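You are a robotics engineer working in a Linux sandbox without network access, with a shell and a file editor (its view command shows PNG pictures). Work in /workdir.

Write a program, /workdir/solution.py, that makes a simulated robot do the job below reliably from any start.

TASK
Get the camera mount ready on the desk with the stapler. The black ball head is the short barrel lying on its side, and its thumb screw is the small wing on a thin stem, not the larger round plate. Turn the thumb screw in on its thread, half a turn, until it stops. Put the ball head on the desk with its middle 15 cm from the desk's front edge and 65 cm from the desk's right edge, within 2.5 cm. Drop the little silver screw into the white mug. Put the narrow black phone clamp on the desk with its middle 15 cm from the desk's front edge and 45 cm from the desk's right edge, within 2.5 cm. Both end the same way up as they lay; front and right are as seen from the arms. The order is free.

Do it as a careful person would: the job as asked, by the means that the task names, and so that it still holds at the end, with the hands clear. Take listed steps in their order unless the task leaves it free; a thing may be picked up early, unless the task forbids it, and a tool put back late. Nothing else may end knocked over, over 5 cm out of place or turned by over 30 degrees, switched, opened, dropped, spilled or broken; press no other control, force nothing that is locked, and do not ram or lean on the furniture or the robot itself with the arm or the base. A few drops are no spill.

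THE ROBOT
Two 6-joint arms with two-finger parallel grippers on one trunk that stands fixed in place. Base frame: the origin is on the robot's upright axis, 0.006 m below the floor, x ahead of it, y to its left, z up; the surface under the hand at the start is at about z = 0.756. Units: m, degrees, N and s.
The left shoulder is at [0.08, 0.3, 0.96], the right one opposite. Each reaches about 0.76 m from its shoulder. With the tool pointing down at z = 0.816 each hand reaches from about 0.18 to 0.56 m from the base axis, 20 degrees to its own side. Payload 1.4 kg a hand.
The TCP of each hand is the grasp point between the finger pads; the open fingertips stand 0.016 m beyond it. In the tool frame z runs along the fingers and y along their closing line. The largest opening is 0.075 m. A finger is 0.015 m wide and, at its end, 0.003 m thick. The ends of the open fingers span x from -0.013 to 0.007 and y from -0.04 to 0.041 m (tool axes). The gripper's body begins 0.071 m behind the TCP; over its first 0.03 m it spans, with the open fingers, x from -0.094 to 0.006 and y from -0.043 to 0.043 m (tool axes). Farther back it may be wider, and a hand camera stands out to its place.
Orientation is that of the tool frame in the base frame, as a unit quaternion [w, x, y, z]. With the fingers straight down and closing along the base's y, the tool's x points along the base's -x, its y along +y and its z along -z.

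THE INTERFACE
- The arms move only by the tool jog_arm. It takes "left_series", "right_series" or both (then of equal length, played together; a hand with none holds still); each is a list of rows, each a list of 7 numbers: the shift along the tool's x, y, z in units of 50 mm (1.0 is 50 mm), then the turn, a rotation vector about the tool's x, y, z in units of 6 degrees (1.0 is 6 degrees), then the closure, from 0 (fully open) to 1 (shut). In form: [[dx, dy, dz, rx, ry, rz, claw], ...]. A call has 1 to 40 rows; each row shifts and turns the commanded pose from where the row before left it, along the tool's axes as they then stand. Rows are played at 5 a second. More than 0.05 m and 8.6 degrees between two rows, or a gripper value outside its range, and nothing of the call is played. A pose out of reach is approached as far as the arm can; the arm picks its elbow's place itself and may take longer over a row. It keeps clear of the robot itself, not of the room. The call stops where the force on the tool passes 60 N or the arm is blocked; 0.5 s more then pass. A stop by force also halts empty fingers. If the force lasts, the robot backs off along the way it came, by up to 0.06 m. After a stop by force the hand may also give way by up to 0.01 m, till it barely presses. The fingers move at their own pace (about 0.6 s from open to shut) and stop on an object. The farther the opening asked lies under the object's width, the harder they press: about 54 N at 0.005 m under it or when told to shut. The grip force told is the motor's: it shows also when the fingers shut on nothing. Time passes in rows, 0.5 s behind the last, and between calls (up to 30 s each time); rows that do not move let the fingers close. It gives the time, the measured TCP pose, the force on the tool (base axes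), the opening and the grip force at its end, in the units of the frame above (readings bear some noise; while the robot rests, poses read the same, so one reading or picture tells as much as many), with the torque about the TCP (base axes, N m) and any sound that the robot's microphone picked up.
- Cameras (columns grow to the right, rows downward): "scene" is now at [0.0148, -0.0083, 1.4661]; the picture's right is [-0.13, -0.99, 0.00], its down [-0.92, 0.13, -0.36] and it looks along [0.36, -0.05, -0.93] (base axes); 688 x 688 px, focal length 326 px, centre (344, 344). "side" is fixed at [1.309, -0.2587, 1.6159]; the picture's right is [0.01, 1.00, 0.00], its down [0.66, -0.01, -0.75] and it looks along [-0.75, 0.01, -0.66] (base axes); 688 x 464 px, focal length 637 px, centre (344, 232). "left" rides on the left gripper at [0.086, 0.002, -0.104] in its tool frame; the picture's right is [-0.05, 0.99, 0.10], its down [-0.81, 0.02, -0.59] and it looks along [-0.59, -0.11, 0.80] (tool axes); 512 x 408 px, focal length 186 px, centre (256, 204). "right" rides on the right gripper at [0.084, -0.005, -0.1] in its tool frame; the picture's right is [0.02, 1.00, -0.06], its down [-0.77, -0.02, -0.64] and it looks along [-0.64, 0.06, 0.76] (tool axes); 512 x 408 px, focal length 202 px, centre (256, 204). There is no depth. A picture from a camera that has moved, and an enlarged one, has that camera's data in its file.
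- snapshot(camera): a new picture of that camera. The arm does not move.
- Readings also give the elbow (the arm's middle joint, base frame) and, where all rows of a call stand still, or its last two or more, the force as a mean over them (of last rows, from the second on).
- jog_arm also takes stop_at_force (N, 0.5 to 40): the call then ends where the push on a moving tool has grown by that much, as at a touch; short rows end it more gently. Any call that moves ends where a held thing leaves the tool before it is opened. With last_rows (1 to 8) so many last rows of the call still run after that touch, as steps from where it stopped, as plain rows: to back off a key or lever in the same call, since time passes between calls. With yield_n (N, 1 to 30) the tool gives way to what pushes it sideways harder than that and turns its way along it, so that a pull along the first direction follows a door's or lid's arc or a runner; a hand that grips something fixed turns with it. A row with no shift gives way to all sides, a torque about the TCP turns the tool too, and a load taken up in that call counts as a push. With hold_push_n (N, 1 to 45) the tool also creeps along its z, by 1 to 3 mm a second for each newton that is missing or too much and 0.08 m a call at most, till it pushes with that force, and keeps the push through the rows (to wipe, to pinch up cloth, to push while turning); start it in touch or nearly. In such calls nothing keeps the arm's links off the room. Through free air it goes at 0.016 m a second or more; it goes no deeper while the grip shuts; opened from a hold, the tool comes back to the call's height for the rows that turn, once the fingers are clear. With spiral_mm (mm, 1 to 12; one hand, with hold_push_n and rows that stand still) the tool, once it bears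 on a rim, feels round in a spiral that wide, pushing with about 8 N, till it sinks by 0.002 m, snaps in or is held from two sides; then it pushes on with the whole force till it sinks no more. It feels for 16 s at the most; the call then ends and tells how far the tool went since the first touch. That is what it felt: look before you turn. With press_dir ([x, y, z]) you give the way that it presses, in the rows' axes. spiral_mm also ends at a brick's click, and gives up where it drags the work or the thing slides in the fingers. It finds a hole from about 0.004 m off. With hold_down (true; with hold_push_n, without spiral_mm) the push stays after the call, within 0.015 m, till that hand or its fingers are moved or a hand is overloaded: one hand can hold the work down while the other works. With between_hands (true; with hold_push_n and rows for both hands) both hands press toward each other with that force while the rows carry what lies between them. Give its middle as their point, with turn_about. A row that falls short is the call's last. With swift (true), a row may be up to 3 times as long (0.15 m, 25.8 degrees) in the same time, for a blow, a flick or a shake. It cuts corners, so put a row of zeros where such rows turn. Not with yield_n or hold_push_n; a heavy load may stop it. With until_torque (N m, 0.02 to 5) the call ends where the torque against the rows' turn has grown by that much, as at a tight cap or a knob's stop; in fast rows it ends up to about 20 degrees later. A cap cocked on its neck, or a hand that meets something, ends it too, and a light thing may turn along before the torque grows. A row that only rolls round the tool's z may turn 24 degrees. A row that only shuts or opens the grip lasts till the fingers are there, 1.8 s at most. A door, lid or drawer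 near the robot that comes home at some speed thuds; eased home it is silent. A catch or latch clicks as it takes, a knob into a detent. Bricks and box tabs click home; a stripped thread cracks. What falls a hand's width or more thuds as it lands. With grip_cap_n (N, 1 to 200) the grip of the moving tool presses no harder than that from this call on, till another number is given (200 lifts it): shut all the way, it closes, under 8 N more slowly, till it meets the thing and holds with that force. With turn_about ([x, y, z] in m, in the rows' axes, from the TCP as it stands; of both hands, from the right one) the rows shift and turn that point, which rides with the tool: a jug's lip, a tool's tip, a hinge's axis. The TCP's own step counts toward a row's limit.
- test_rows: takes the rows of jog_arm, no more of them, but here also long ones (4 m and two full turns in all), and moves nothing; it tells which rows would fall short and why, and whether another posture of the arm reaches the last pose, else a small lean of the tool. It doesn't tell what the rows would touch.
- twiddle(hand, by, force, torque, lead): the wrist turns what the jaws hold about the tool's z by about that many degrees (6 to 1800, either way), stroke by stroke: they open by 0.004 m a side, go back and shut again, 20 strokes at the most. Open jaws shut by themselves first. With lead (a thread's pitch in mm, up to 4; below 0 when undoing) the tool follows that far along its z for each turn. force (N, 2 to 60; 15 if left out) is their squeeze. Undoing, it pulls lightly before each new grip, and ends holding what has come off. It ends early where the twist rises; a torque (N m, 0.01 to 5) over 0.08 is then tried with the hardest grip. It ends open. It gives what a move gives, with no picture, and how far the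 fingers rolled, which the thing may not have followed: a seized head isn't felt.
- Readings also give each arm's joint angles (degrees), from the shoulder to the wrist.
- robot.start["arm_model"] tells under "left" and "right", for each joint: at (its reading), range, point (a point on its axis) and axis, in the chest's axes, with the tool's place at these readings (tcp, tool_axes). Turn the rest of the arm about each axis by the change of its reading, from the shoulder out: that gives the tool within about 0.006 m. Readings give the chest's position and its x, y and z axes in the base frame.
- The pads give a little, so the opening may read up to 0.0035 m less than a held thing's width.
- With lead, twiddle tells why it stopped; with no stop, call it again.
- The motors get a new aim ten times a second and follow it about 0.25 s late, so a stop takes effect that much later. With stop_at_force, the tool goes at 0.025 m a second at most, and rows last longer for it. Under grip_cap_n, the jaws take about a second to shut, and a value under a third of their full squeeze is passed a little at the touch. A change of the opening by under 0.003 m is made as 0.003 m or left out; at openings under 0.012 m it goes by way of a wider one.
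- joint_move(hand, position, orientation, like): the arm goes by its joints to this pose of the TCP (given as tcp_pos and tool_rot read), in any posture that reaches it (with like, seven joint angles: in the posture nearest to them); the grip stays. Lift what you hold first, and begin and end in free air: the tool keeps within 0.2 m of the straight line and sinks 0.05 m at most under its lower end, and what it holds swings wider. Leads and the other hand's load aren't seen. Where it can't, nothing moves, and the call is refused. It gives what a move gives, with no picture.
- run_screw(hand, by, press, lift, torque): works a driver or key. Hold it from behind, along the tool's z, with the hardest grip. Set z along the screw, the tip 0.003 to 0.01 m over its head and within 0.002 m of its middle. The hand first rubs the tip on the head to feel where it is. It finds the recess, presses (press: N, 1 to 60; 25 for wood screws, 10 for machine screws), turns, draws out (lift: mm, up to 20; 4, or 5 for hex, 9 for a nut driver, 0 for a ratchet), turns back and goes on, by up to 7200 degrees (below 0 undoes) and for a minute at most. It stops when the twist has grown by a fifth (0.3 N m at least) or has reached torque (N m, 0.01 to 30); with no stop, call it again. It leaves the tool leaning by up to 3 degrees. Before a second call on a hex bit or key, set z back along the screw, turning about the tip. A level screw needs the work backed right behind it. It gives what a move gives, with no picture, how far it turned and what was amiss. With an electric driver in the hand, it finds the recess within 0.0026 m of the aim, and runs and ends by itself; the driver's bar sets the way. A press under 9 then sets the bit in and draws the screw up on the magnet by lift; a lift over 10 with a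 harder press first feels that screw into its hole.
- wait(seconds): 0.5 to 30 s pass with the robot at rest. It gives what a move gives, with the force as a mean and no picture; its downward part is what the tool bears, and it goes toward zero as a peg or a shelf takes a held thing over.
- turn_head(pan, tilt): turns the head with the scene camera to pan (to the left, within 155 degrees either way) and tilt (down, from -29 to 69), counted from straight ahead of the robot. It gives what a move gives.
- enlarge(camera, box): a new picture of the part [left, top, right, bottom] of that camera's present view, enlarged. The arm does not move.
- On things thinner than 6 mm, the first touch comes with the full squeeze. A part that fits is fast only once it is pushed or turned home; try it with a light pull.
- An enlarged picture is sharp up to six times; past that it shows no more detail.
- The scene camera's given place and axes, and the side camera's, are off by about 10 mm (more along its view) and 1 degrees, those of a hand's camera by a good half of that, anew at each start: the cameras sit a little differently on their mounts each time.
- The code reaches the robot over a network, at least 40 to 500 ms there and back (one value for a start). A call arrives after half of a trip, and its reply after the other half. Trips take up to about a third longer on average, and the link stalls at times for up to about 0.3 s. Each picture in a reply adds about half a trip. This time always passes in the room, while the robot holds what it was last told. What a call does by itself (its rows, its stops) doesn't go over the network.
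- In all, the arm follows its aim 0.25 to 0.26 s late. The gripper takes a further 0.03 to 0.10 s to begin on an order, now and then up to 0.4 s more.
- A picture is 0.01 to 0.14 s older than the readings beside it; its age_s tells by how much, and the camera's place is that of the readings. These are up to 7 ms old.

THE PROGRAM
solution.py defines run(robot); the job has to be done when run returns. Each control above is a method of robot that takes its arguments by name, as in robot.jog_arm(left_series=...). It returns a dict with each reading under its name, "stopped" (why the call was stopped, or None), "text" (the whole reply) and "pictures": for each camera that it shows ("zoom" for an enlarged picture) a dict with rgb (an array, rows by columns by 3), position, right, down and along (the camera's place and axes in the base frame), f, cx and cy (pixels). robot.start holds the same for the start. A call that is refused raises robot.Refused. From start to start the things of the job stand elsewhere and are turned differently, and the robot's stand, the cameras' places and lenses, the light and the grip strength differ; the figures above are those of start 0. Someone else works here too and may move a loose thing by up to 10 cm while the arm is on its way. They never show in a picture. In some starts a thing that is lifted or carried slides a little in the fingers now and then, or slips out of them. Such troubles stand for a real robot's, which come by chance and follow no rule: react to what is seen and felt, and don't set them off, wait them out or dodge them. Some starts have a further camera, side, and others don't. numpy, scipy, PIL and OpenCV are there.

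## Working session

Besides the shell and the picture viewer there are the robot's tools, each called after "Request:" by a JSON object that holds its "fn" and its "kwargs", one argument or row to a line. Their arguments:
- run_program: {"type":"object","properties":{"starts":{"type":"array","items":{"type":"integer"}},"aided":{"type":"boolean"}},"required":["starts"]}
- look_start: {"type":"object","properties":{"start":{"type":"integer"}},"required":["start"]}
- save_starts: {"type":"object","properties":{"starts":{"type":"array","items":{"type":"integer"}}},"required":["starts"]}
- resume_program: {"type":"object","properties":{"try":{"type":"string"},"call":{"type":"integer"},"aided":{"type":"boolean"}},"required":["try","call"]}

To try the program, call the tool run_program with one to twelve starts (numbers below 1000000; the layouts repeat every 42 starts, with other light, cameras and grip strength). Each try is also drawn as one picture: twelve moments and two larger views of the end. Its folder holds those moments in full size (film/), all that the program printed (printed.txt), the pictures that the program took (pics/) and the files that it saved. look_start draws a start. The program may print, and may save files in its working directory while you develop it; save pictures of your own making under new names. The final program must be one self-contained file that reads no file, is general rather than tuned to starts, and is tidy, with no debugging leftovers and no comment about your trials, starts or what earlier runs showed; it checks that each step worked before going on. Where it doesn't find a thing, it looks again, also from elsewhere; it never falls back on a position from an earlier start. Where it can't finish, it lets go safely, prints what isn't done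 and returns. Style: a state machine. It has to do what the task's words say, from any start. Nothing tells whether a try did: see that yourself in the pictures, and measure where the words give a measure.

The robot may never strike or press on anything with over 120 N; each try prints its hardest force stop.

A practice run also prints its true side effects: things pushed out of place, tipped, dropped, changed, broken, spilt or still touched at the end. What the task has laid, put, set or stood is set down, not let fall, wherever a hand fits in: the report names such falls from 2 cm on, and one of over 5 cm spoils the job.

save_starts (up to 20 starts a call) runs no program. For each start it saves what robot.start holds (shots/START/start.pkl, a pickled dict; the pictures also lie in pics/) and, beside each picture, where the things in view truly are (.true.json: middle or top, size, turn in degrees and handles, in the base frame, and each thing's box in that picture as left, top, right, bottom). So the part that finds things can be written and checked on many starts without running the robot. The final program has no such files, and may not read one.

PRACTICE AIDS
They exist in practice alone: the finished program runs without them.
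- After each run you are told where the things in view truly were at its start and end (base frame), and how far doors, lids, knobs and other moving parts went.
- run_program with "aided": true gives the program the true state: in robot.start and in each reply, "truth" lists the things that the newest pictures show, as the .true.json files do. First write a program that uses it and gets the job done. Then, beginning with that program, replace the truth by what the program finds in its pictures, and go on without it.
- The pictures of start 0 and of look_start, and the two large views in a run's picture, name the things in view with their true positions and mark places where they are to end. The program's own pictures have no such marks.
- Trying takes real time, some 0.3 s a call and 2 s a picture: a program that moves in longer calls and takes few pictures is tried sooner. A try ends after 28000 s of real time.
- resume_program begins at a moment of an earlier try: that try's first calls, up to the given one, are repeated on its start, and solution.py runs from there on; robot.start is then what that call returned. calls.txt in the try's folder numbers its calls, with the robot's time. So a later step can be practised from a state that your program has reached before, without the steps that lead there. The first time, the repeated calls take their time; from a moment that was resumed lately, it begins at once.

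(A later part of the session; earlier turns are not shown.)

```bash
cd /workdir && cat src/60_robot.py
```

```text
# --------------------------------------------------------------------------- cameras and arms

class Trouble(Exception):
    """A step did not work out."""


class Rig:
    """The robot, its latest readings and its two arms."""

    def __init__(self, robot):
        self.robot, self.readings = robot, dict(robot.start)
        self.lenses = {name: View.of(picture, np.eye(4)) for name, picture in robot.start["pictures"].items()}
        self.left, self.right = self.arms = Arm(self, "left"), Arm(self, "right")

    def call(self, control, **arguments):
        try:
            reply = getattr(self.robot, control)(**arguments)
        except self.robot.Refused as refusal:
            raise Trouble(f"{control} was refused: {refusal}") from refusal
        self.readings.update(reply)
        return reply

    def picture(self, camera, T=None, points=None):
        """A new picture; given points and the camera's pose T, it is enlarged to them."""
        if points is None:
            return self.call("snapshot", camera=camera)["pictures"][camera]
        lens = self.lenses[camera]
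        pixels = lens.project(apply(inverse(T), points))
        span = lens.size * np.clip((np.ptp(pixels, axis=0) / lens.size).max(), 1 / 6, 0.9)
        corner = np.clip((pixels.min(0) + pixels.max(0) - span) / 2, 0, lens.size - span)
        return self.call("enlarge", camera=camera, box=[int(v) for v in (*corner, *corner + span)])["pictures"]["zoom"]


class Head:
    """The scene camera, whose mount is measured against the robot's own shoulder plate and the desk's rectangle."""

    def __init__(self, rig):
        self.rig = rig
        self.given = self.mount = self.T = None

    def calibrate(self, tilt):
        self.rig.call("turn_head", pan=0.0, tilt=float(tilt))
        picture = self.rig.picture("scene")
        self.given = camera_pose(picture)

        def seen(mount):
            return [apply(inverse(self.given @ nudge(mount)), SHOULDER_PLATE)]

        spread = [0.01, 0.01, 0.015, 0.017, 0.017, 0.017]
        self.mount = fit_outline(View.of(picture, np.eye(4)), seen, np.zeros(6), spread, 22, contrast=10)
        if self.mount.quality < 0.5:
            raise Trouble("the scene camera does not show the shoulder plate")
        self.T = self.given @ nudge(self.mount.values)

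    def measure_desk(self, height):
        view = self.view()
        rough = find_desk(view, height)
        if rough is None:
            raise Trouble("the desk cannot be made out")

        def desk(x, y, turn, depth, width):
            return Desk(rough.frame @ pose((x, y, 0), rot("z", turn)), depth, width)

        def seen(values):
            frame, depth, width = desk(*values[6:])
            return [apply(view.T @ inverse(self.given @ nudge(values[:6])) @ frame, box((0, depth), (0, width), (0,)))]

        spread = block_diag(self.mount.covariance, np.diag([0.01, 0.01, 1, 0.01, 0.01]) ** 2)
        fit = fit_outline(view, seen, [*self.mount.values, 0, 0, 0, rough.depth, rough.width], spread, 4, -1, 2)
        self.T = self.given @ nudge(fit.values[:6])
        return desk(*fit.values[6:])

    def view(self, points=None):
        view = View.of(self.rig.picture("scene", self.T, points), self.T)
        return view.hide([SHOULDER_PLATE] + self.rig.left.parts() + self.rig.right.parts(), 3)


class Arm:
    """One arm. Its readings are off by a bias that changes with posture; its own camera measures that bias."""

    BIAS_SPREAD = np.array([0.007, 0.007, 0.007, 0.05, 0.05, 0.04])
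    FRICTION_LEAD = np.radians([0.13, 0.4, 0.2, 0.2, 0.18, 0.15])

    def __init__(self, rig, name):
        self.rig, self.name, self.side = rig, name, 1 if name == "left" else -1
        self.linkage = Linkage(rig.readings["arm_model"][name], np.array(rig.readings["chest position"]))
        self.aim = self.sighted_from = self.reading
        self.camera = inverse(self.reading) @ camera_pose(rig.readings["pictures"][name])
        self.opening = self.width
        self.bias, self.doubt = np.zeros(6), np.diag(self.BIAS_SPREAD ** 2)
        self.leads = np.outer([-1, 1], self.FRICTION_LEAD)  # how far each joint trails its command, either way

    def read(self, what):
        return np.array(self.rig.readings[f"{self.name}_{what}"], float)

    @property
    def reading(self):
        return pose(self.read("tcp_pos"), Rotation.from_quat(np.roll(self.read("tool_rot"), -1)).as_matrix())

    @property
    def pose(self):
        return twisted(self.reading, self.bias)

    @property
    def width(self):
        return float(self.read("gripper_width"))

    @property
    def other(self):
        return self.rig.right if self is self.rig.left else self.rig.left

    def slack(self, poses):
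        return self.linkage.solve(twisted(poses, -self.bias)).slack

    def hand(self):
        return moved(self.pose, hand_parts(self.width))

    def parts(self):
        """Convex parts that cover the arm as it stands."""
        posture, base = self.linkage.solve(self.reading[None]), self.linkage.base
        chain = [base - 0.09 * UP, base, posture.elbow[0], posture.elbow[0] + 0.06 * UP, posture.knuckle[0],
                 posture.wrist[0], apply(self.pose, (-0.044, 0, -0.11))]
        joint = lathe(2, 0, [(-0.047, 0.02), (-0.02, 0.047), (0.02, 0.047), (0.047, 0.02)], 8)
        housing = self.camera[:3, 3] - 0.015 * self.camera[:3, 2]
        stalk = [cube(housing, 0.02), np.vstack([cube(housing, 0.011), cube(housing * [0, 1, 1], 0.011)])]
        links = [np.vstack([a + joint, b + joint]) for a, b in zip(chain, chain[1:])]
        return links + self.hand() + moved(self.pose, stalk)

    # moving

    def play(self, aims, **options):
        """Leads the commanded pose through these poses, one a row."""
        for first in range(0, len(aims), 36):
            way = [self.aim, *line(self.aim, aims[first], 0.045, 8), *aims[first + 1:first + 36]][:41]
            rows = [[*apply(inverse(a), b[:3, 3]) / 0.05, *np.degrees(turn_between(a, b)) / 6,
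                     np.clip(1 - self.opening / FULL_OPENING, 0, 1)] for a, b in zip(way, way[1:])]
            reply = self.rig.call("jog_arm", **{f"{self.name}_series": np.array(rows).tolist()}, **options)
            self.aim = self.reading if reply["stopped"] or "out of reach" in reply["text"] else way[-1]
            if reply["stopped"]:
                raise Trouble(reply["stopped"].split(";")[0])
            if "out of reach" in reply["text"]:  # an absolute move on the spot makes the commanded pose known again
                with suppress(Trouble):
                    self.rig.call("joint_move", hand=self.name, position=self.read("tcp_pos").tolist(),
                                  orientation=self.read("tool_rot").tolist(), like=self.read("joint angles").tolist())

    def follow(self, knots, step):
        """Goes by the polar knots of a route."""
        poses = []
        for a, b in zip(knots, knots[1:]):
            swing, reach, height, turn, tilt, lean = b - a
            length = np.linalg.norm([math.radians(swing) * max(a[1], b[1]), reach, height])
            count = math.ceil(max(length / step, (abs(swing + turn) + math.hypot(tilt, lean)) / 6, 1))
            poses.extend(self.linkage.from_polar(np.linspace(a, b, count + 1)[1:]))
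        self.leads = np.outer([-1, 1], self.FRICTION_LEAD)
        self.play(twisted(poses, -self.bias))

    def move(self, goal, step=0.012):
        self.play(line(self.aim, twisted(goal, -self.bias), step))

    def settle(self, goal, tolerance=0.0012, tries=8):
        """Closes in on a pose, leading each joint through its friction; gives the distance that is left."""
        target, weights = twisted(goal, -self.bias), np.array([1, 1, 1, 0.12, 0.12, 0.12])
        for _ in range(tries):
            before = self.reading
            error, lead = twist(before, target), twist(before, self.aim)
            if np.linalg.norm(error * [1, 1, 1, 0.04, 0.04, 0.04]) < tolerance:
                break
            if lead[:3] @ unit(error[:3]) > (0.018 if self.opening else 0.028):
                break
            J = self.linkage.jacobian(self.read("joint angles"), before[:3, 3])
            K = J.T * weights
            to_joints, lever = np.linalg.solve(K @ K.T + 1e-4 * np.eye(6), K * weights), np.linalg.norm(K, axis=1)
            need, lack = to_joints @ error * lever, self.leads - to_joints @ lead
            lead += J @ (np.minimum(lack[0], 0) * (need < -0.0005) + np.maximum(lack[1], 0) * (need > 0.0005))
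            self.play(line(self.aim, twisted(target, lead), 0.006, 4))
            went = to_joints @ twist(before, self.reading) * lever
            self.leads = np.where([went < -0.0004, went > 0.0004], to_joints @ twist(self.reading, self.aim), self.leads)
        return gap(self.reading, target)[0]

    def touch_down(self, limit, step=0.004):
        """Lowers the hand until it, or what it holds, rests on something; then it barely presses."""
        for _ in range(math.ceil((limit + 0.03) / step)):
            before = self.reading[2, 3]
            self.play(line(self.aim, shifted(self.aim, -step * UP), 0.0041))
            lag = self.reading[2, 3] - self.aim[2, 3]
            if before - self.reading[2, 3] < 0.4 * step and lag > (0.005 if self.read("wrist_force")[2] > 5 else 0.018):
                self.play([shifted(self.aim, (lag - 0.003) * UP)])
                return
        raise Trouble("the hand did not meet the desk")

    def tip_height(self):
        return np.vstack(self.hand())[:, 2].min()

    def rest_on(self, floor):
        """Sets the fingertips on the desk, which tells the bias in height."""
        self.touch_down(0.03, 0.005)
        self.fade()
        gain = self.doubt[2] / (self.doubt[2, 2] + 0.0004 ** 2)
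        self.adopt(self.bias + gain * (floor - self.tip_height()), self.doubt - np.outer(gain, self.doubt[2]), True)

    def grip(self, opening, **options):
        self.opening = opening
        self.play([self.aim] * 2, **options)
        return self.width

    def pinch(self, force):
        """Shuts the fingers slowly, then squeezes; gives the width of what they hold."""
        self.grip(0, grip_cap_n=7)
        return self.grip(0, grip_cap_n=force)

    # seeing

    def calibrate_camera(self):
        """Measures how the camera sits on the hand, from the fingers that it shows."""
        given, six, spread = self.camera, np.zeros(6), [0.005, 0.005, 0.005, 0.01, 0.01, 0.01]
        for opening in (0.025, FULL_OPENING):
            parts = hand_parts(self.grip(opening))
            view = View.of(self.rig.picture(self.name, given, box((-0.03, 0.03), (-0.08, 0.08), (-0.03, 0.03))), given)
            view.hide(parts[4:], 12)

            def seen(mount, shape=parts[:4]):
                return moved(given @ inverse(given @ nudge(mount)), shape)

            _, shifts = match_outlines(view, [seen(six)], 60, 3, 1, 0.2 * np.median(view.grey))
            start = six - np.r_[shifts[0] / view.pixels_per_metre((0, 0, -0.01)), np.zeros(4)]
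            fit = fit_outline(view, seen, start, spread, 15, prior=six)
            if fit.quality < 0.5:
                raise Trouble(f"the {self.name} camera does not show the fingers")
            six, spread = fit.values, fit.covariance
        self.camera = given @ nudge(six)

    def view(self, points=None):
        self.fade()
        T = self.pose @ self.camera
        view = View.of(self.rig.picture(self.name, T, points), T)
        return view.hide(self.hand(), 2 + 0.01 * view.f)

    def fade(self):
        """Lets what is known of the bias fade with the way that the arm has come since it was measured."""
        distance, angle = gap(self.sighted_from, self.reading)
        self.sighted_from = self.reading
        kept = math.exp(-(0.1 + distance / 0.4 + angle / 120) ** 2)
        self.doubt = kept * self.doubt + (1 - kept) * np.diag(self.BIAS_SPREAD ** 2)

    def explain(self, view, point, shift):
        """The likeliest bias under which a point would show shifted by so many pixels, and its covariance."""
        J = np.array([view.project(self.as_seen(self.bias + step, [point])[0]) - view.project(point)
                      for step in 1e-5 * np.eye(6)]).T / 1e-5
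        noise = np.eye(2) * (0.0007 * view.pixels_per_metre(point)) ** 2
        gain = self.doubt @ J.T @ np.linalg.inv(J @ self.doubt @ J.T + noise)
        return self.bias + gain @ shift, self.doubt - gain @ J @ self.doubt

    def as_seen(self, bias, parts):
        """Where parts would seem to be in this arm's views if its bias were another."""
        reading = self.reading
        return moved(twisted(reading, self.bias) @ inverse(twisted(reading, bias)), parts)

    def adopt(self, bias, doubt, good):
        if not good or np.linalg.norm(bias[:3]) > 0.03 or np.linalg.norm(bias[3:]) > 0.3:
            raise Trouble("the thing is not where it was")
        self.bias, self.doubt = bias, doubt

    def sight_outline(self, view, parts, polarity, contrast, swings=(0,)):
        """Corrects the bias by the outline of a thing whose place is known; parts(swing) allows for a loose plate."""
        middle = np.vstack(parts(0)).mean(0)
        ray, per_metre = unit(middle - view.eye), view.pixels_per_metre(middle)
        prior, spread = np.r_[self.bias, 0], block_diag(self.doubt, (5 + max(swings)) ** 2)

        def seen(values):
            return self.as_seen(values[:6], parts(values[6]))

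        changes = [np.r_[np.cross(roll * ray, self.pose[:3, 3] - middle) + nearer * ray, roll * ray, swing]
                   for swing in swings for roll in (0, -0.07, 0.07, -0.14, 0.14, -0.21, 0.21)
                   for nearer in (0, -0.012, 0.012)]
        scores, shifts = match_outlines(view, [seen(prior + change) for change in changes],
                                        0.016 * per_metre + 0.1 * view.f, 0.0012 * per_metre, polarity, contrast)
        starts = [np.r_[self.explain(view, middle, shifts[k])[0], 0] + changes[k]
                  for k in (0, *np.argsort(-scores)[:2 + len(swings)])]
        fits = [fit_outline(view, seen, start, spread, 0.004 * per_metre, polarity, contrast / 6, prior)
                for start in starts]
        fit = max(fits, key=lambda fit: fit.quality - 0.3 * np.linalg.norm(fit.values[:6] - self.bias))
        self.adopt(fit.values[:6], fit.covariance[:6, :6], fit.quality > 0.65)

    def sight(self, thing):
        """Looks at a thing from close by and corrects the bias by it."""
        if thing.name == "screw":
            view = self.view(cube(thing.at, 0.025))
            turned = [thing.put(thing.at, turn).parts for turn in range(0, 360, 15)]
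            scores, shifts = match_glitter(view, turned, 0.024 * view.pixels_per_metre(thing.at))
            self.adopt(*self.explain(view, thing.at, shifts[scores.argmax()]), scores.max() > 0.35)
        elif thing.name == "mug":
            rim = mug_rim(thing.floor, *thing.at[:2], thing.scale)
            view = self.view(cube(rim[0].mean(0), 0.05))
            ridges = view.ridges(0.007 * view.pixels_per_metre(rim[0].mean(0)))
            self.sight_outline(ridges, lambda _: rim, -1, 0.05 * np.median(view.grey))
        else:
            view = self.view(cube(thing.at + 0.005 * UP, 0.045))
            self.sight_outline(view, lambda swing: moved(thing.pose, thing.swung(swing)), 1, 0.3 * np.median(view.grey))

    def find_seat(self, shape, grasp):
        """How a held thing now sits in the fingers, as the tool's pose in its frame, and how well that fits."""
        tool, seat = self.pose, grasp.seat
        view = self.view(cube((tool @ inverse(seat))[:3, 3], 0.045))
        per_metre, contrast = view.pixels_per_metre(tool[:3, 3]), 0.3 * np.median(view.grey[~view.hidden])

        def held(six):
            return moved(tool @ nudge(six) @ inverse(seat), shape)

        skew = twist(np.eye(4), inverse(grasp.T) @ seat)
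        spread = np.diag([0.005, 0.001, 0.005, 0.03, 0.2, 0.03]) ** 2 + np.outer(skew, skew)
        slides = [(x, 0, z, 0, pivot, 0) for x in (-0.006, 0, 0.006, 0.012) for z in (0, 0.005, 0.01, 0.015)
                  for pivot in (-0.5, -0.25, 0, 0.25, 0.5)]
        scores, _ = match_outlines(view, map(held, slides), 0.002 * per_metre, 0.001 * per_metre, 1, contrast)
        fits = [fit_outline(view, held, start, spread, 0.004 * per_metre, 1, contrast / 6, prior=np.zeros(6))
                for start in (0 * skew, skew / 2, skew, slides[scores.argmax()])]
        fit = max(fits, key=lambda fit: fit.quality)
        return seat @ inverse(nudge(fit.values)), fit.quality
```

```bash
cd /workdir && cat src/00_head.py src/10_geometry.py src/20_shapes.py src/40_kinematics.py; cat dev/map.py dev/lib.py dev/sub.py dev/score.py dev/tr.sh
```

```text
"""Gets the camera mount ready: thumb screw turned in, ball head and phone clamp in their places, screw in the mug."""

import math
from collections import Counter, namedtuple
from contextlib import suppress

import cv2
import numpy as np
from scipy import ndimage
from scipy.linalg import block_diag
from scipy.spatial.transform import Rotation

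# --------------------------------------------------------------------------- geometry

UP = np.array([0.0, 0.0, 1.0])


def rot(axis, degrees):
    """Rotation matrix about the x, y or z axis."""
    c, s = math.cos(math.radians(degrees)), math.sin(math.radians(degrees))
    return np.array({"x": [[1, 0, 0], [0, c, -s], [0, s, c]],
                     "y": [[c, 0, s], [0, 1, 0], [-s, 0, c]],
                     "z": [[c, -s, 0], [s, c, 0], [0, 0, 1]]}[axis], float)


def pose(position=(0, 0, 0), rotation=None):
    T = np.eye(4)
    T[:3, 3] = position
    if rotation is not None:
        T[:3, :3] = rotation
    return T


def inverse(T):
    return pose(-T[:3, :3].T @ T[:3, 3], T[:3, :3].T)


def apply(T, points):
    return np.asarray(points, float) @ T[:3, :3].T + T[:3, 3]


def moved(T, parts):
    return [apply(T, part) for part in parts]


def shifted(poses, shift):
    poses = np.array(poses)
    poses[..., :3, 3] += shift
    return poses


def nudge(six):
    """Pose from a shift and a rotation vector."""
    return pose(six[:3], cv2.Rodrigues(np.asarray(six[3:6], float))[0])


def unit(v):
    return v / (np.linalg.norm(v, axis=-1, keepdims=True) + 1e-12)


def wrap(degrees, period=360.0):
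    return (degrees + period / 2) % period - period / 2


def heading(v):
    return math.degrees(math.atan2(v[1], v[0]))


def turn_between(A, B):
    """Rotation vector, in A's axes, that turns pose A into pose B."""
    return Rotation.from_matrix(A[:3, :3].T @ B[:3, :3]).as_rotvec()


def twist(A, B):
    """Shift and rotation vector, in base axes, that lead from pose A to pose B."""
    return np.r_[B[:3, 3] - A[:3, 3], A[:3, :3] @ turn_between(A, B)]


def twisted(poses, six):
    """Poses shifted, and turned about their own origins, in base axes."""
    poses = np.array(poses)
    poses[..., :3, :3] = nudge(six)[:3, :3] @ poses[..., :3, :3]
    poses[..., :3, 3] += six[:3]
    return poses


def gap(A, B):
    """Distance (m) and angle (degrees) between two poses."""
    return np.linalg.norm(A[:3, 3] - B[:3, 3]), math.degrees(np.linalg.norm(turn_between(A, B)))


def line(A, B, step=0.02, turn=6.0):
    """Poses on the straight way from A (left out) to B."""
    distance, angle = gap(A, B)
    share = np.linspace(0, 1, 1 + max(1, math.ceil(distance / step), math.ceil(angle / turn)))[1:, None]
    way = np.tile(np.eye(4), (len(share), 1, 1))
    way[:, :3, :3] = A[:3, :3] @ Rotation.from_rotvec(share * turn_between(A, B)).as_matrix()
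    way[:, :3, 3] = A[:3, 3] + share * (B[:3, 3] - A[:3, 3])
    return way


def box(x, y, z):
    return np.array([[a, b, c] for a in x for b in y for c in z], float)


def cube(middle, half):
    return box(*[(-half, half)] * 3) + middle


def lathe(axis, centre, profile, sides=28):
    """Corners of a round solid about axis 0, 1 or 2; profile lists (place along the axis, radius)."""
    a = np.linspace(0, 2 * np.pi, sides, endpoint=False)
    rings = [np.stack([np.full(sides, at), r * np.cos(a), r * np.sin(a)], 1) for at, r in profile]
    return np.roll(np.vstack(rings), axis, axis=1) + centre


# --------------------------------------------------------------------------- shapes (lists of convex parts, m)

# The top of the robot's own shoulder plate and the arms' feet on it, in the base frame.
SHOULDER_PLATE = box((-0.0814, 0.1641), (-0.44, 0.44), (0.848,))
SHOULDERS = ((0.08, 0.3), (0.08, -0.3))

# The desk's usual width and its depth up to the seam under the divider; how high other things on it may be.
DESK_WIDTH, DESK_DEPTH = 1.203, 0.613
CLUTTER_HEIGHT = 0.065

# The hand, in the tool frame.
TIP = 0.016
FULL_OPENING = 0.075
FINGER = [np.vstack([box((-0.0064, 0.005), (0.0005, 0.003), (TIP,)),
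                     box((-0.0074, 0.006), (0.0005, 0.003), (0.015,)),
                     box((-0.0274, 0.006), (0.0005, 0.0077), (-0.0116,))]),
          np.vstack([box((-0.0274, 0.006), (0.0005, 0.0077), (-0.0116,)),
                     box((-0.066, 0.006), (0.0035, 0.0261), (-0.056,))])]


def fingers(opening):
    return [(part + [0, opening / 2, 0]) * [1, side, 1] for side in (1, -1) for part in FINGER]


def hand_parts(opening):
    half = max(0.045, opening / 2 + 0.027)
    return fingers(opening) + [box((-0.094, 0.008), (-half, half), (-0.078, -0.054)),
                               box((-0.094, 0.008), (-0.043, 0.043), (-0.12, -0.07))]


def hand_spheres(opening, camera):
    """Spheres (x, y, z, radius) that cover the fingers, and others that cover the rest of the hand."""
    blade = []
    for z in (0.014, 0.008, 0.0, -0.01, -0.022, -0.036, -0.05):
        back = np.interp(-z, (-0.016, 0.038, 0.057), (-0.007, -0.05, -0.094))
        r = np.interp(-z, (-0.016, 0.012, 0.056), (0.003, 0.0077, 0.026)) / 2
        for x in np.linspace(back + r, 0.006 - r, 2 + int((0.006 - back) / 0.02)):
            blade += [(x, side * (opening / 2 + r), z, r) for side in (1, -1)]
    half = max(0.03, opening / 2 + 0.015)
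    body = [(x, y, -0.068, 0.015) for x in (-0.082, -0.057, -0.031, -0.006) for y in (-half, 0, half)]
    body += [(x, y, -0.09, 0.018) for x in (-0.08, -0.044, -0.008) for y in (-0.028, 0.028)]
    body += [(-0.047, 0, z, 0.037) for z in (-0.115, -0.145, -0.18)]
    housing = camera[:3, 3] - 0.015 * camera[:3, 2]
    body += [(x, housing[1], housing[2] - 0.004, 0.011) for x in (0.0, 0.02, 0.04, 0.06)] + [(*housing, 0.019)]
    return np.array(blade), np.array(body)


# The ball head: x along the barrel toward the ball, y toward the thumb screw, origin in the barrel's middle.
BARREL_RADIUS = 0.0174
BALL = np.array([0.0233, 0.0, 0.0])
WING = np.array([0.0024, 0.030, 0.0])


def wing(angle=0.0):
    block = np.vstack([box((-0.0023, 0.0023), (-0.0034, 0.0034), (-0.0072, 0.0072)),
                       box((-0.0013, 0.0013), (-0.0044, 0.0044), (-0.0072, 0.0072)),
                       box((-0.0013, 0.0013), (-0.0034, 0.0034), (-0.0082, 0.0082))])
    return apply(pose(WING, rot("y", -angle)), block)


BALL_HEAD_BODY = [
    lathe(0, 0, [(-0.0313, 0.0174), (-0.024, 0.0174), (0.0114, 0.0172), (0.0174, 0.0142)]),
    lathe(0, BALL, [(0.0122 * math.sin(a), 0.0122 * math.cos(a)) for a in np.radians(np.arange(-40, 81, 20))], 20),
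    np.vstack([box((0.0174,), (-0.008, 0.008), (-0.011, 0.011)), box((0.0174,), (0,), (-0.0142, 0.0142)),
               box((0.031,), (-0.0045, 0.0045), (-0.0128, 0.0128))]),
    lathe(1, (WING[0], 0, 0), [(0.01, 0.0024), (0.027, 0.0024)], 12)]
BALL_HEAD_PLATE = [lathe(1, 0, [(0, 0.0039), (-0.03, 0.0039)], 12),
                   lathe(1, 0, [(-0.0249, 0.005), (-0.0305, 0.0173), (-0.0396, 0.0173)])]


def ball_head(plate_angle=0.0, wing_angle=0.0):
    swing = pose(BALL, rot("z", plate_angle))
    return BALL_HEAD_BODY + [apply(swing, part) for part in BALL_HEAD_PLATE] + [wing(wing_angle)]


# The phone clamp on its back: x along it, origin under its middle.
CLAMP_JAW = np.vstack([box((0.0245, 0.037), (-0.0168, 0.0168), (0.0, 0.008)),
                       box((0.0285, 0.0365), (-0.0167, 0.0167), (0.0253,))])
CLAMP = [box((-0.037, 0.037), (-0.0168, 0.0168), (0.0, 0.008)), CLAMP_JAW, CLAMP_JAW * [-1, 1, 1]]

# The mug: x toward its handle, origin under its middle.
MUG_RADIUS, MUG_HEIGHT = 0.039, 0.095
MUG_RIM = lathe(2, 0, [(MUG_HEIGHT - 0.001, MUG_RADIUS)], 48)
MUG_HANDLE = np.array([[0.045, 0, 0.078], [0.053, 0, 0.081], [0.061, 0, 0.079], [0.068, 0, 0.073], [0.072, 0, 0.064],
                       [0.073, 0, 0.054]])
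MUG = [lathe(2, 0, [(0, MUG_RADIUS - 0.002), (MUG_HEIGHT, MUG_RADIUS)]),
       np.vstack([box((0.035, x), (-0.007, 0.007), (z,)) for x, z in ((0.045, 0.015), (0.078, 0.05), (0.07, 0.084))])]

# The little screw on its side: x toward its tip, origin in its middle.
SCREW = [part @ rot("y", 11).T for part in (lathe(0, 0, [(-0.0058, 0.004), (-0.0046, 0.0059), (-0.0022, 0.0059)], 20),
                                            lathe(0, 0, [(-0.003, 0.0032), (0.0056, 0.0032)], 16))]


# --------------------------------------------------------------------------- reach and clearance

DOWN = np.diag([-1.0, 1.0, -1.0])
Posture = namedtuple("Posture", "slack wrist knuckle elbow")


def tool_rotation(turn, tilt=0.0):
    """The tool facing this way on the desk, with its fingertips tilted ahead from straight down."""
    return rot("z", turn) @ rot("y", -tilt) @ DOWN


class Linkage:
    """Closed-form inverse kinematics of one arm, from the robot's own arm model."""

    def __init__(self, model, chest):
        point, at = np.array(model["point"]) + chest, np.array(model["at"])
        axes, tcp = np.array(model["tool_axes"]), np.array(model["tcp"]) + chest
        wrist = point[6] + axes[2] * ((point[5] - point[6]) @ axes[2])
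        upper, fore = point[3] - point[1], point[4] - point[3]
        self.base = np.array([point[0, 0], point[0, 1], point[1, 2]])
        self.offset = np.linalg.norm(point[1] - self.base)
        self.upper, self.fore = np.linalg.norm(upper), np.linalg.norm(fore)
        self.neck = np.linalg.norm(wrist - point[4])
        self.wrist_in_tool = axes @ (wrist - tcp)
        self.crook = at[3] - math.degrees(math.acos(unit(upper) @ unit(fore)))
        self.limits = np.array(model["range"])[[1, 3, 4, 5, 6]]
        self.joints = [(k, point[k], np.array(axis), at[k]) for k, axis in enumerate(model["axis"]) if any(axis)]

    def jacobian(self, angles, tcp):
        """How the TCP shifts and the tool turns, in base axes, with each joint."""
        T, columns = np.eye(4), []
        for k, point, axis, at in self.joints:
            direction = T[:3, :3] @ axis
            columns.append([*np.cross(direction, tcp - apply(T, point)), *direction])
            T = T @ nudge([*point, *axis * math.radians(angles[k] - at)]) @ pose(-point)
        return np.array(columns).T

    def solve(self, poses):
        """Postures for tool poses; slack is the least room left to a limit (m of reach; a degree counts as 2.5 mm)."""
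        x, y, z, p = (poses[:, :3, k] for k in range(4))
        wrist = p + poses[:, :3, :3] @ self.wrist_in_tool
        out = unit((wrist - self.base) * [1, 1, 0])
        pitch = np.arctan2(np.sum(z * out, 1), -z[:, 2])
        lean = np.arcsin(np.clip(np.sum(z * np.cross(UP, out), 1), -1, 1))
        sin, cos = np.sin(pitch)[:, None], np.cos(pitch)[:, None]
        unrolled = -cos * out - sin * UP
        roll = np.arctan2(-np.sum(y * unrolled, 1), np.sum(x * unrolled, 1))
        knuckle = wrist - self.neck * (sin * out - cos * UP)
        r, h = np.sum((knuckle - self.base) * out, 1) - self.offset, knuckle[:, 2] - self.base[2]
        span = np.hypot(r, h)
        bend = np.arccos(np.clip((span ** 2 - self.upper ** 2 - self.fore ** 2) / (2 * self.upper * self.fore), -1, 1))
        lift = np.arctan2(r, h) - np.arctan2(self.fore * np.sin(bend), self.upper + self.fore * np.cos(bend))
        elbow = self.base + out * (self.offset + self.upper * np.sin(lift))[:, None]
        elbow[:, 2] += self.upper * np.cos(lift)
        joints = np.degrees(np.stack([lift, bend, np.pi - pitch - lift - bend, np.pi / 2 + lean, roll], 1))
        joints += [0, self.crook, -self.crook, 0, 0]
        room = np.minimum(joints - self.limits[:, 0], self.limits[:, 1] - joints) - [0, 0, 0, 10, 0]
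        return Posture(np.minimum(0.0025 * room.min(1), self.upper + self.fore - span), wrist, knuckle, elbow)

    def polar(self, T):
        """A tool pose as swing and reach about the shoulder, height, turn against the swing, tilt and lean."""
        out = T[:3, 3] - self.base
        turn, tilt, lean = Rotation.from_matrix(T[:3, :3] @ DOWN).as_euler("ZYX", degrees=True)
        return np.array([heading(out), np.hypot(*out[:2]), T[2, 3], wrap(turn - heading(out)), -tilt, lean])

    def from_polar(self, rows):
        swing, reach, height, turn, tilt, lean = np.reshape(rows, (-1, 6)).T
        poses = np.tile(np.eye(4), (len(swing), 1, 1))
        poses[:, :3, :3] = Rotation.from_euler("ZYX", np.c_[swing + turn, -tilt, lean], degrees=True).as_matrix() @ DOWN
        poses[:, :2, 3] = self.base[:2] + reach[:, None] * np.c_[np.cos(np.radians(swing)), np.sin(np.radians(swing))]
        poses[:, 2, 3] = height
        return poses


class Block:
    """An upright obstacle: a rectangle with rounded corners, solid up to a height."""

    def __init__(self, centre, turn, half, top, radius=0.0):
        self.centre, self.axes = np.array(centre[:2], float), rot("z", turn)[:2, :2]
        self.half, self.top, self.radius = np.array(half, float), top, radius

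    @classmethod
    def around(cls, points):
        centre, size, turn = cv2.minAreaRect(points[:, :2].astype(np.float32) * 1000)
        return cls(np.array(centre) / 1000, turn, np.array(size) / 2000, points[:, 2].max())

    def beside(self, points):
        q = np.abs((points[..., :2] - self.centre) @ self.axes) - self.half
        a, b = q[..., 0], q[..., 1]
        return np.hypot(np.maximum(a, 0), np.maximum(b, 0)) + np.minimum(np.maximum(a, b), 0) - self.radius

    def distance(self, points):
        a, b = self.beside(points), points[..., 2] - self.top
        return np.hypot(np.maximum(a, 0), np.maximum(b, 0)) + np.minimum(np.maximum(a, b), 0)


def carried(poses, spheres):
    """Spheres that ride with each of the poses, as an array (pose, sphere, x y z radius)."""
    centres = np.einsum("nij,kj->nki", poses[:, :3, :3], spheres[:, :3]) + poses[:, None, :3, 3]
    return np.concatenate([centres, np.broadcast_to(spheres[:, 3:], (len(poses), len(spheres), 1))], 2)


def room_around(spheres, blocks, floor=-1.0):
    """For each pose, the least distance of its spheres from the blocks and from a level floor, up to 6 cm."""
    room = np.minimum((spheres[..., 2] - spheres[..., 3]).min(1) - floor, 0.06)
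    middle = spheres[..., :3].mean(1)
    extent = np.linalg.norm(spheres[0, :, :3] - middle[0], axis=1).max() + 0.04
    for block in blocks:
        near = block.distance(middle) < extent + room
        if near.any():
            room[near] = np.minimum(room[near], (block.distance(spheres[near]) - spheres[near, :, 3]).min(1))
    return room


exec(open('/workdir/dev/lib.py').read())
job=world(sorted(glob.glob('runs/017_start39/fits/*_world.pkl'))[0]); w=job.world; w.things={}; w.clutter=[]
for a in job.rig.arms: a.bias=np.zeros(6)
name=sys.argv[1]; xs=eval(sys.argv[2]); ys=eval(sys.argv[3]); turns={'ball head':range(0,360,30),'clamp':range(0,180,30),'screw':(0,)}[name]
g=grasps_of(Thing(name,w.floor,0,0,0)); print(name,len(g))
for x in xs:
    for y in ys:
        o=[]
        for t in turns:
            th=Thing(name,w.floor,x,y,t); w.things={name:th}
            ps=w.picks(th,job.rig.arms,g); o.append(f"{1000*max([p.margin for p in ps],default=0):3.0f}")
        print(x,f'{y:5.2f}',' '.join(o),end='\n' if name!='screw' else ' |',flush=True)
    print()
import glob,pickle,json,os,sys,time
for _f in sorted(glob.glob('/workdir/src/*.py')): exec(compile(open(_f).read(),_f,'exec'))
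np.set_printoptions(precision=4,suppress=True,linewidth=170)
def shot(s): return pickle.load(open(f'/workdir/shots/{s}/start.pkl','rb'))
def truth(s):
    d={}
    for k in (s%42+42,s%42):
      for f in glob.glob(f'/workdir/shots/{k}/pics/*.true.json'):
        for t in json.load(open(f))['things']: d[t['name']]=t
    return d
def draw(view,parts,im=None,col=(0,255,0),k=1,g=0.7):
    if im is None: im=cv2.resize(cv2.cvtColor((255*(np.clip(view.grey,0,255)/255.)**g).astype(np.uint8),cv2.COLOR_GRAY2BGR),None,fx=k,fy=k,interpolation=cv2.INTER_CUBIC)
    if not len(parts): return im
    c=[(view.project(p)+.5)*k-.5 for p in parts]; i,j,sh,n=outline(c,3.0); f=np.vstack(c); P=f[i]+sh[:,None]*(f[j]-f[i])
    for p in np.round(P).astype(int):
        if 0<=p[0]<im.shape[1] and 0<=p[1]<im.shape[0]: im[p[1],p[0]]=col
    return im
def grid(ims,cols,out='/tmp/m.png'):
    H=max(i.shape[0] for i in ims); W=max(i.shape[1] for i in ims)
    ims=[np.pad(i,((0,H-i.shape[0]),(0,W-i.shape[1]),(0,0))) for i in ims]
    while len(ims)%cols: ims.append(ims[0]*0)
    cv2.imwrite(out,np.vstack([np.hstack(ims[i:i+cols]) for i in range(0,len(ims),cols)]))
def label(im,t): cv2.putText(im,str(t),(3,14),0,0.5,(0,255,255),1); return im
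def world(f):
    d=pickle.load(open(f,'rb'))
    class Rb: start=dict(shot(0),**d['readings'])
    job=Job(Rb); w=job.world; w.desk=Desk(*d['desk']); w.floor=d['floor']; w.goals=d['goals']; w.things={t[0]:Thing(*t) for t in d['things']}; job.head.T=d['head']
    for c in d['clutter']: b=Block((0,0),0,(0,0),0); vars(b).update(c); w.clutter.append(b)
    for a,(b,c) in zip(job.rig.arms,d['arms']): a.bias,a.camera=b,c
    return job
def sub(path, old, new):
    s=open(path).read(); assert s.count(old)==1, (path, old[:70], s.count(old)); open(path,'w').write(s.replace(old,new))
G,S,V,K,F,R,P,J=['/workdir/src/'+n+'.py' for n in '10_geometry 20_shapes 30_pictures 40_kinematics 50_finding 60_robot 70_planning 80_job'.split()]; W='/workdir/dev/wrap.py'
def between(path, a, b, new):
    s=open(path).read(); i=s.index(a); j=s.index(b,i); open(path,'w').write(s[:i]+new+s[j:])
import sys, numpy as np
# rows: start deskx desky deskyaw  bx by  cx cy cyaw
for l in sys.stdin:
    if not l.strip(): continue
    s,dx,dy,yaw,bx,by,cx,cy,cyaw=map(float,l.split())
    a=np.radians(yaw+90); R=np.array([[np.cos(a),-np.sin(a)],[np.sin(a),np.cos(a)]])
    gb=np.array([dx,dy])+R@[-.14,.05]; gc=np.array([dx,dy])+R@[-.14,-.15]
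    c=np.array([cx,cy]); w=c+.0078*np.array([np.cos(np.radians(cyaw+90)),np.sin(np.radians(cyaw+90))])
    print(int(s),"ball %.0f"%(1000*np.linalg.norm(gb-[bx,by])),np.round(1000*R.T@([bx,by]-gb)),"clamp body %.0f whole %.0f"%(1000*np.linalg.norm(gc-c),1000*np.linalg.norm(gc-w)),np.round(1000*R.T@(w-gc)))
#!/bin/bash
# tr.sh run start from to
awk -v a=$3 -v b=$4 '$1>=a && $1<=b' runs/$1_start$2/trace.txt | grep -v -E "route|  mug|  dark|glitter|${5:-zzzz}" | sed -E 's/ \+- \[[^]]*\]\[[^]]*\]//; s/^ *([0-9]+) +[0-9.]+ +/\1 /; s/right/R/; s/left/L/' | cut -c1-130
```

```bash
cd /workdir && cat runs/017_start39/printed.txt | head -20; ls runs/017_start39/fits | head -60; grep -n -i -E "truth|state|Trouble" runs/017_start39/trace.txt | head -40 | cut -c1-170; cat dev/wrap.py
```

```text
take_ball_head: the thing is not where it was
take_ball_head: the fingers did not close on the ball head
take_ball_head: the ball head cannot be reached
take_ball_head: the ball head cannot be reached
take_ball_head: the ball head cannot be reached
take_ball_head: the ball head cannot be reached
take_to_goal: the ball head cannot be reached
take_to_goal: the ball head cannot be reached
take_to_goal: the ball head cannot be reached
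take_to_goal: the ball head cannot be reached
take_to_goal: the ball head cannot be reached
take_to_goal: the ball head cannot be reached
Not done: the thumb screw is not turned in to its stop.
Not done: the ball head is not in its place.
007_mug.jpg
008_ball.jpg
009_clam.jpg
010_screw.jpg
025_fingers.jpg
041_fingers.jpg
045_mug.jpg
046_ball.jpg
047_clam.jpg
048_screw.jpg
048_world.pkl
050_screw.jpg
058_screw.jpg
065_sight.jpg
073_mug.jpg
074_ball.jpg
075_clam.jpg
076_screw.jpg
077_screw.jpg
078_screw.jpg
079_screw.jpg
080_screw.jpg
080_world.pkl
083_sight.jpg
086_mug.jpg
087_ball.jpg
088_clam.jpg
088_world.pkl
091_sight.jpg
094_sight.jpg
111_mug.jpg
112_ball.jpg
113_clam.jpg
113_world.pkl
115_mug.jpg
116_ball.jpg
117_clam.jpg
117_world.pkl
120_sight.jpg
125_sight.jpg
141_seat.jpg
143_seat.jpg
154_mug.jpg
155_ball.jpg
156_clam.jpg
156_world.pkl
158_mug.jpg
159_ball.jpg
160_clam.jpg
160_world.pkl
162_mug.jpg
163_ball.jpg
164_clam.jpg
164_world.pkl
166_mug.jpg
167_ball.jpg
168_clam.jpg
168_world.pkl
170_mug.jpg
171_ball.jpg
78: 83  142.1 TROUBLE adopt the thing is not where it was
98: 98  175.7 TROUBLE call joint_move was refused: it found no way there; nothing moved
100: 99  176.6 TROUBLE call joint_move was refused: it found no way there; nothing moved
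102:100  177.5 TROUBLE call joint_move was refused: it found no way there; nothing moved
104:101  178.4 TROUBLE call joint_move was refused: it found no way there; nothing moved
106:102  179.3 TROUBLE call joint_move was refused: it found no way there; nothing moved
108:103  180.2 TROUBLE call joint_move was refused: it found no way there; nothing moved
110:104  181.1 TROUBLE call joint_move was refused: it found no way there; nothing moved
112:105  182.0 TROUBLE call joint_move was refused: it found no way there; nothing moved
115:107  184.7 TROUBLE take the fingers did not close on the ball head
125:113  195.0 TROUBLE take_ball_head the ball head cannot be reached
168:156  266.6 TROUBLE take_ball_head the ball head cannot be reached
177:160  266.6 TROUBLE take_ball_head the ball head cannot be reached
186:164  266.6 TROUBLE take_ball_head the ball head cannot be reached
195:168  266.6 TROUBLE take_to_goal the ball head cannot be reached
204:172  266.6 TROUBLE take_to_goal the ball head cannot be reached
213:176  266.6 TROUBLE take_to_goal the ball head cannot be reached
222:180  266.6 TROUBLE take_to_goal the ball head cannot be reached
231:184  266.6 TROUBLE take_to_goal the ball head cannot be reached
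240:188  266.6 TROUBLE take_to_goal the ball head cannot be reached


# ======================= development tracing (not part of the final file)
import os, time, pickle, functools
_S = {"rig": None, "n": 0, "truth": {}, "calls": 0, "t0": time.time(), "last": {}}
os.makedirs("fits", exist_ok=True); _F = open("trace.txt", "w", buffering=1)
def _log(*a): print(f"{_S['calls']:3d} {_S['rig'].readings['time_s'] if _S['rig'] else 0:6.1f}", *a, file=_F)
def _v(x, k=1000, d=1): return "[" + " ".join(f"{v*k:.{d}f}" for v in np.ravel(x)) + "]"
def _six(x): return _v(x[:3]) + _v(x[3:], 57.3)
def _wrap(owner, name, after, before=None):
    f = owner[name] if isinstance(owner, dict) else getattr(owner, name)
    @functools.wraps(f)
    def g(*a, **k):
        t = time.process_time(); b = before(*a, **k) if before else None
        try: r = f(*a, **k)
        except Trouble as e:
            if not hasattr(e, "seen"): e.seen = 1; _log("TROUBLE", name, e)
            raise
        _S["dt"] = time.process_time() - t; _S["b"] = b
        if after: after(r, *a, **k)
        return r
    if isinstance(owner, dict): owner[name] = g
    else: setattr(owner, name, g)
def _draw(view, parts, tag):
    im = cv2.cvtColor((255 * (np.clip(view.grey * (6 if np.median(view.grey) < 8 else 1), 0, 255) / 255) ** .7).astype(np.uint8), cv2.COLOR_GRAY2BGR)
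    im[view.hidden, 0] = im[view.hidden, 0] // 2 + 60
    c = [view.project(p) for p in parts]; i, j, sh, n = outline(c, 3.0); f = np.vstack(c); P = np.round(f[i] + sh[:, None] * (f[j] - f[i])).astype(int)
    P = P[((P >= 0) & (P < view.size)).all(1)]; im[P[:, 1], P[:, 0]] = (0, 255, 0)
    if len(P) and view.size[0] > 600:
        u = P.mean(0).astype(int); im = np.pad(im, ((204, 204), (256, 256), (0, 0)))[u[1]:u[1] + 408, u[0]:u[0] + 512].copy()
    cv2.imwrite(f"fits/{_S['calls']:03d}_{tag}.jpg", im, [1, 92])
def _call(r, rig, control, **k):
    _S["rig"] = rig; _S["calls"] += 1
    if control == "joint_move": _log("JM", _v(k["position"]), _v(np.subtract(r[k["hand"] + "_tcp_pos"], k["position"])), r["text"].split("\n")[0][:150])
    if r.get("stopped"): _log("STOPPED", r["stopped"])
    for l in r["text"].split("\n"):
        if "out of reach" in l or "sound" in l.lower() or "hear" in l.lower() or "itself" in l: _log("TEXT", l[:200])
    t = r.get("truth") or []
    for x in (t["things"] if isinstance(t, dict) else t):
        if "centre" not in x: continue
        o = _S["last"].get(x["name"]); _S["truth"][x["name"]] = x
        if "now" in x:
            if o and abs(o["now"] - x["now"]) > (2 if x["moves"] == "turns" else .002): _log("      ~", x["name"], x["now"])
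            elif o: continue
        elif o and (np.linalg.norm(np.subtract(o["centre"], x["centre"])) > .0035 or abs(wrap(o["yaw"] - x["yaw"])) > 4 or abs(o["tilt"] - x["tilt"]) > 3):
            _log("      ~", x["name"], x["centre"], x["yaw"], x["tilt"])
        elif o: continue
        _S["last"][x["name"]] = x
_wrap(Rig, "call", _call)
def _dark(r, view, name, at):
    if view.size[0] == view.size[1] or view.size[0] == 512: _log("  dark", name, _v(r[0].at, d=0), f"turn {r[0].turn:.0f} s{r[0].scale:.3f} bend {r[0].bend:.0f} q{r[1]:.2f}"); _draw(view, r[0].parts, name[:4])
_G = globals()
_wrap(_G, "recognise_dark", _dark)
_wrap(_G, "recognise_mug", lambda r, view, g: (_log("  mug", _v(r[0].at, d=0), f"turn {r[0].turn:.0f} s{r[0].scale:.3f} q{r[1]:.2f}"), _draw(view, r[0].parts, "mug")))
_wrap(_G, "match_glitter", lambda r, view, shapes, reach: (_log(f"  glitter q{r[0].max():.2f} turn {r[0].argmax()*360//len(shapes)}", _v(np.vstack(shapes[0]).mean(0), d=0)),
      _draw(view, [p + view.T[:3, :2] @ r[1][r[0].argmax()] / view.pixels_per_metre(p[0]) for p in shapes[r[0].argmax()]], "screw")))
def _fit(r, view, build, *a, **k):
    _S["fit"] = (view, build(r.values), r); _S["fits"] = _S.get("fits", [])[-9:] + [_S["fit"]]
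_wrap(_G, "fit_outline", _fit)
def _adopt(arm, bias, doubt, good):
    f = _S.pop("fit", None)
    f = next((x for x in _S.get("fits", []) if np.array_equal(x[2].values[:6], bias)), None)
    if f and f[0].size[0] == 512: _draw(f[0], f[1], "sight")
    _log("  sight", arm.name, _six(bias), "+-", _six(np.sqrt(np.diag(doubt))), f"q{f[2].quality:.2f} sw{f[2].values[-1]:.0f}" if f else "", good)
_wrap(Arm, "adopt", None, _adopt)
_wrap(Arm, "view", lambda *a, **k: _S.pop("fit", None))
_wrap(Arm, "calibrate_camera", lambda r, arm: (_log("  mount", _six(_S["fit"][2].values), f"q{_S['fit'][2].quality:.2f}"), _draw(*_S["fit"][:2], "fingers")))
_wrap(_G, "find_desk", lambda r, v, h: _log("  desk", r and (_v(r.frame[:3, 3], d=0), round(heading(r.frame[:3, 0]), 1), _v([r.depth, r.width], d=0))))
_wrap(Arm, "settle", lambda r, arm, goal, *a, **k: _log("  settle", arm.name, f"n{_S['calls']-_S['b']}", _six(twist(goal, arm.pose)), "lead", _v(twist(arm.reading, arm.aim)[:3], d=0), "F", _v(arm.read("wrist_force"), 1, 0)), lambda *a, **k: _S["calls"])
_wrap(Arm, "touch_down", lambda r, arm, *a, **k: _log("  touch", arm.name, f"n{_S['calls']-_S['b']}", _v(arm.pose[:3, 3])), lambda *a, **k: _S["calls"])
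_wrap(Arm, "grip", lambda r, arm, o, **k: _log("  grip", arm.name, f"{o*1000:.0f} -> {r*1000:.1f}", arm.read("finger_force")))
def _play(r, arm, aims, **k):
    if _S.get("state", "").startswith("turn_") and arm.opening == 0:
        z = arm.reading[:3, 2]; tq = arm.read("torque") + np.cross(-arm.reading[:3, :3] @ arm.linkage.wrist_in_tool, arm.read("wrist_force"))
        _log("  roll", f'{_S["job"].turned:.0f}', "lead", _six(np.r_[arm.reading[:3, :3].T @ twist(arm.reading, arm.aim)[:3], turn_between(arm.reading, arm.aim)]), f"T {arm.read('torque') @ z:.2f} {tq @ z:.2f} F", _v(arm.read("wrist_force"), 1, 0), f"w{arm.width*1000:.1f} h{arm.rig.right.width*1000:.1f}", _S["truth"].get("ball head thumb screw", {}).get("now"))
_wrap(Arm, "play", _play)
_wrap(World, "route", lambda r, w, arm, *a, **k: _log("  route", arm.name, " ".join(_v(x * [1, 1000, 1000, 1, 1, 1], 1, 0) for x in r), f"{_S['dt']:.1f}s"))
_wrap(Job, "take", None, lambda job, thing, pick: _log("  take", thing.name, pick.arm.name, f"margin {pick.margin*1000:.0f} cost {pick.grasp.cost*1000:.1f}", _v(pick.grasp.T[:3, 3], d=0), _v(Rotation.from_matrix(pick.grasp.T[:3, :3] @ DOWN).as_euler("ZYX"), 57.3, 0)))
_wrap(Arm, "find_seat", lambda r, arm, shape, g: (_log("  seat", _six(np.r_[(inverse(r[0]) @ g.seat)[:3, 3], turn_between(g.seat, r[0])]), f"q{r[1]:.2f} w{arm.width*1000:.1f}"), _draw(_S["fit"][0], moved(arm.pose @ inverse(r[0]), shape), "seat")))
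def _goals(r, job, names):
    w = job.world; _log("  things", *[f"{n} {_v((w.things[n].at - w.goals[n])[:2], d=0)}" for n in GOALS if n in w.things], "screw" in w.things, "clutter", len(w.clutter))
_wrap(Job, "survey", _goals)
def _dump(job, *a):
    w = job.world
    pickle.dump(dict(desk=tuple(w.desk), floor=w.floor, goals=w.goals, things=[(t.name, t.floor, *t.at[:2], t.turn, t.scale, t.bend) for t in w.things.values()], clutter=[vars(b) for b in w.clutter],
                arms=[(a.bias, a.camera) for a in job.rig.arms], readings={k: v for k, v in job.rig.readings.items() if k != "pictures"}, head=job.head.T), open(f"fits/{_S['calls']:03d}_world.pkl", "wb"))
_wrap(Job, "look_around", lambda r, job: _dump(job))
def _state(n):
    def f(job): _S["state"] = n; _S["job"] = job; _log("==", n, f"cpu {time.process_time():.0f} real {time.time()-_S['t0']:.0f}", sorted(job.done) if n in ("finish", "choose") else "")
    return f
_src = open(__file__).read() if "__file__" in globals() and os.path.exists(__file__) else open("/workdir/solution.py").read()
import re
for _n in re.findall(r"def (\w+)\(self\):", _src[_src.index("    # states"):_src.index("    # steps that")]): _wrap(Job, _n, None, _state(_n))
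```

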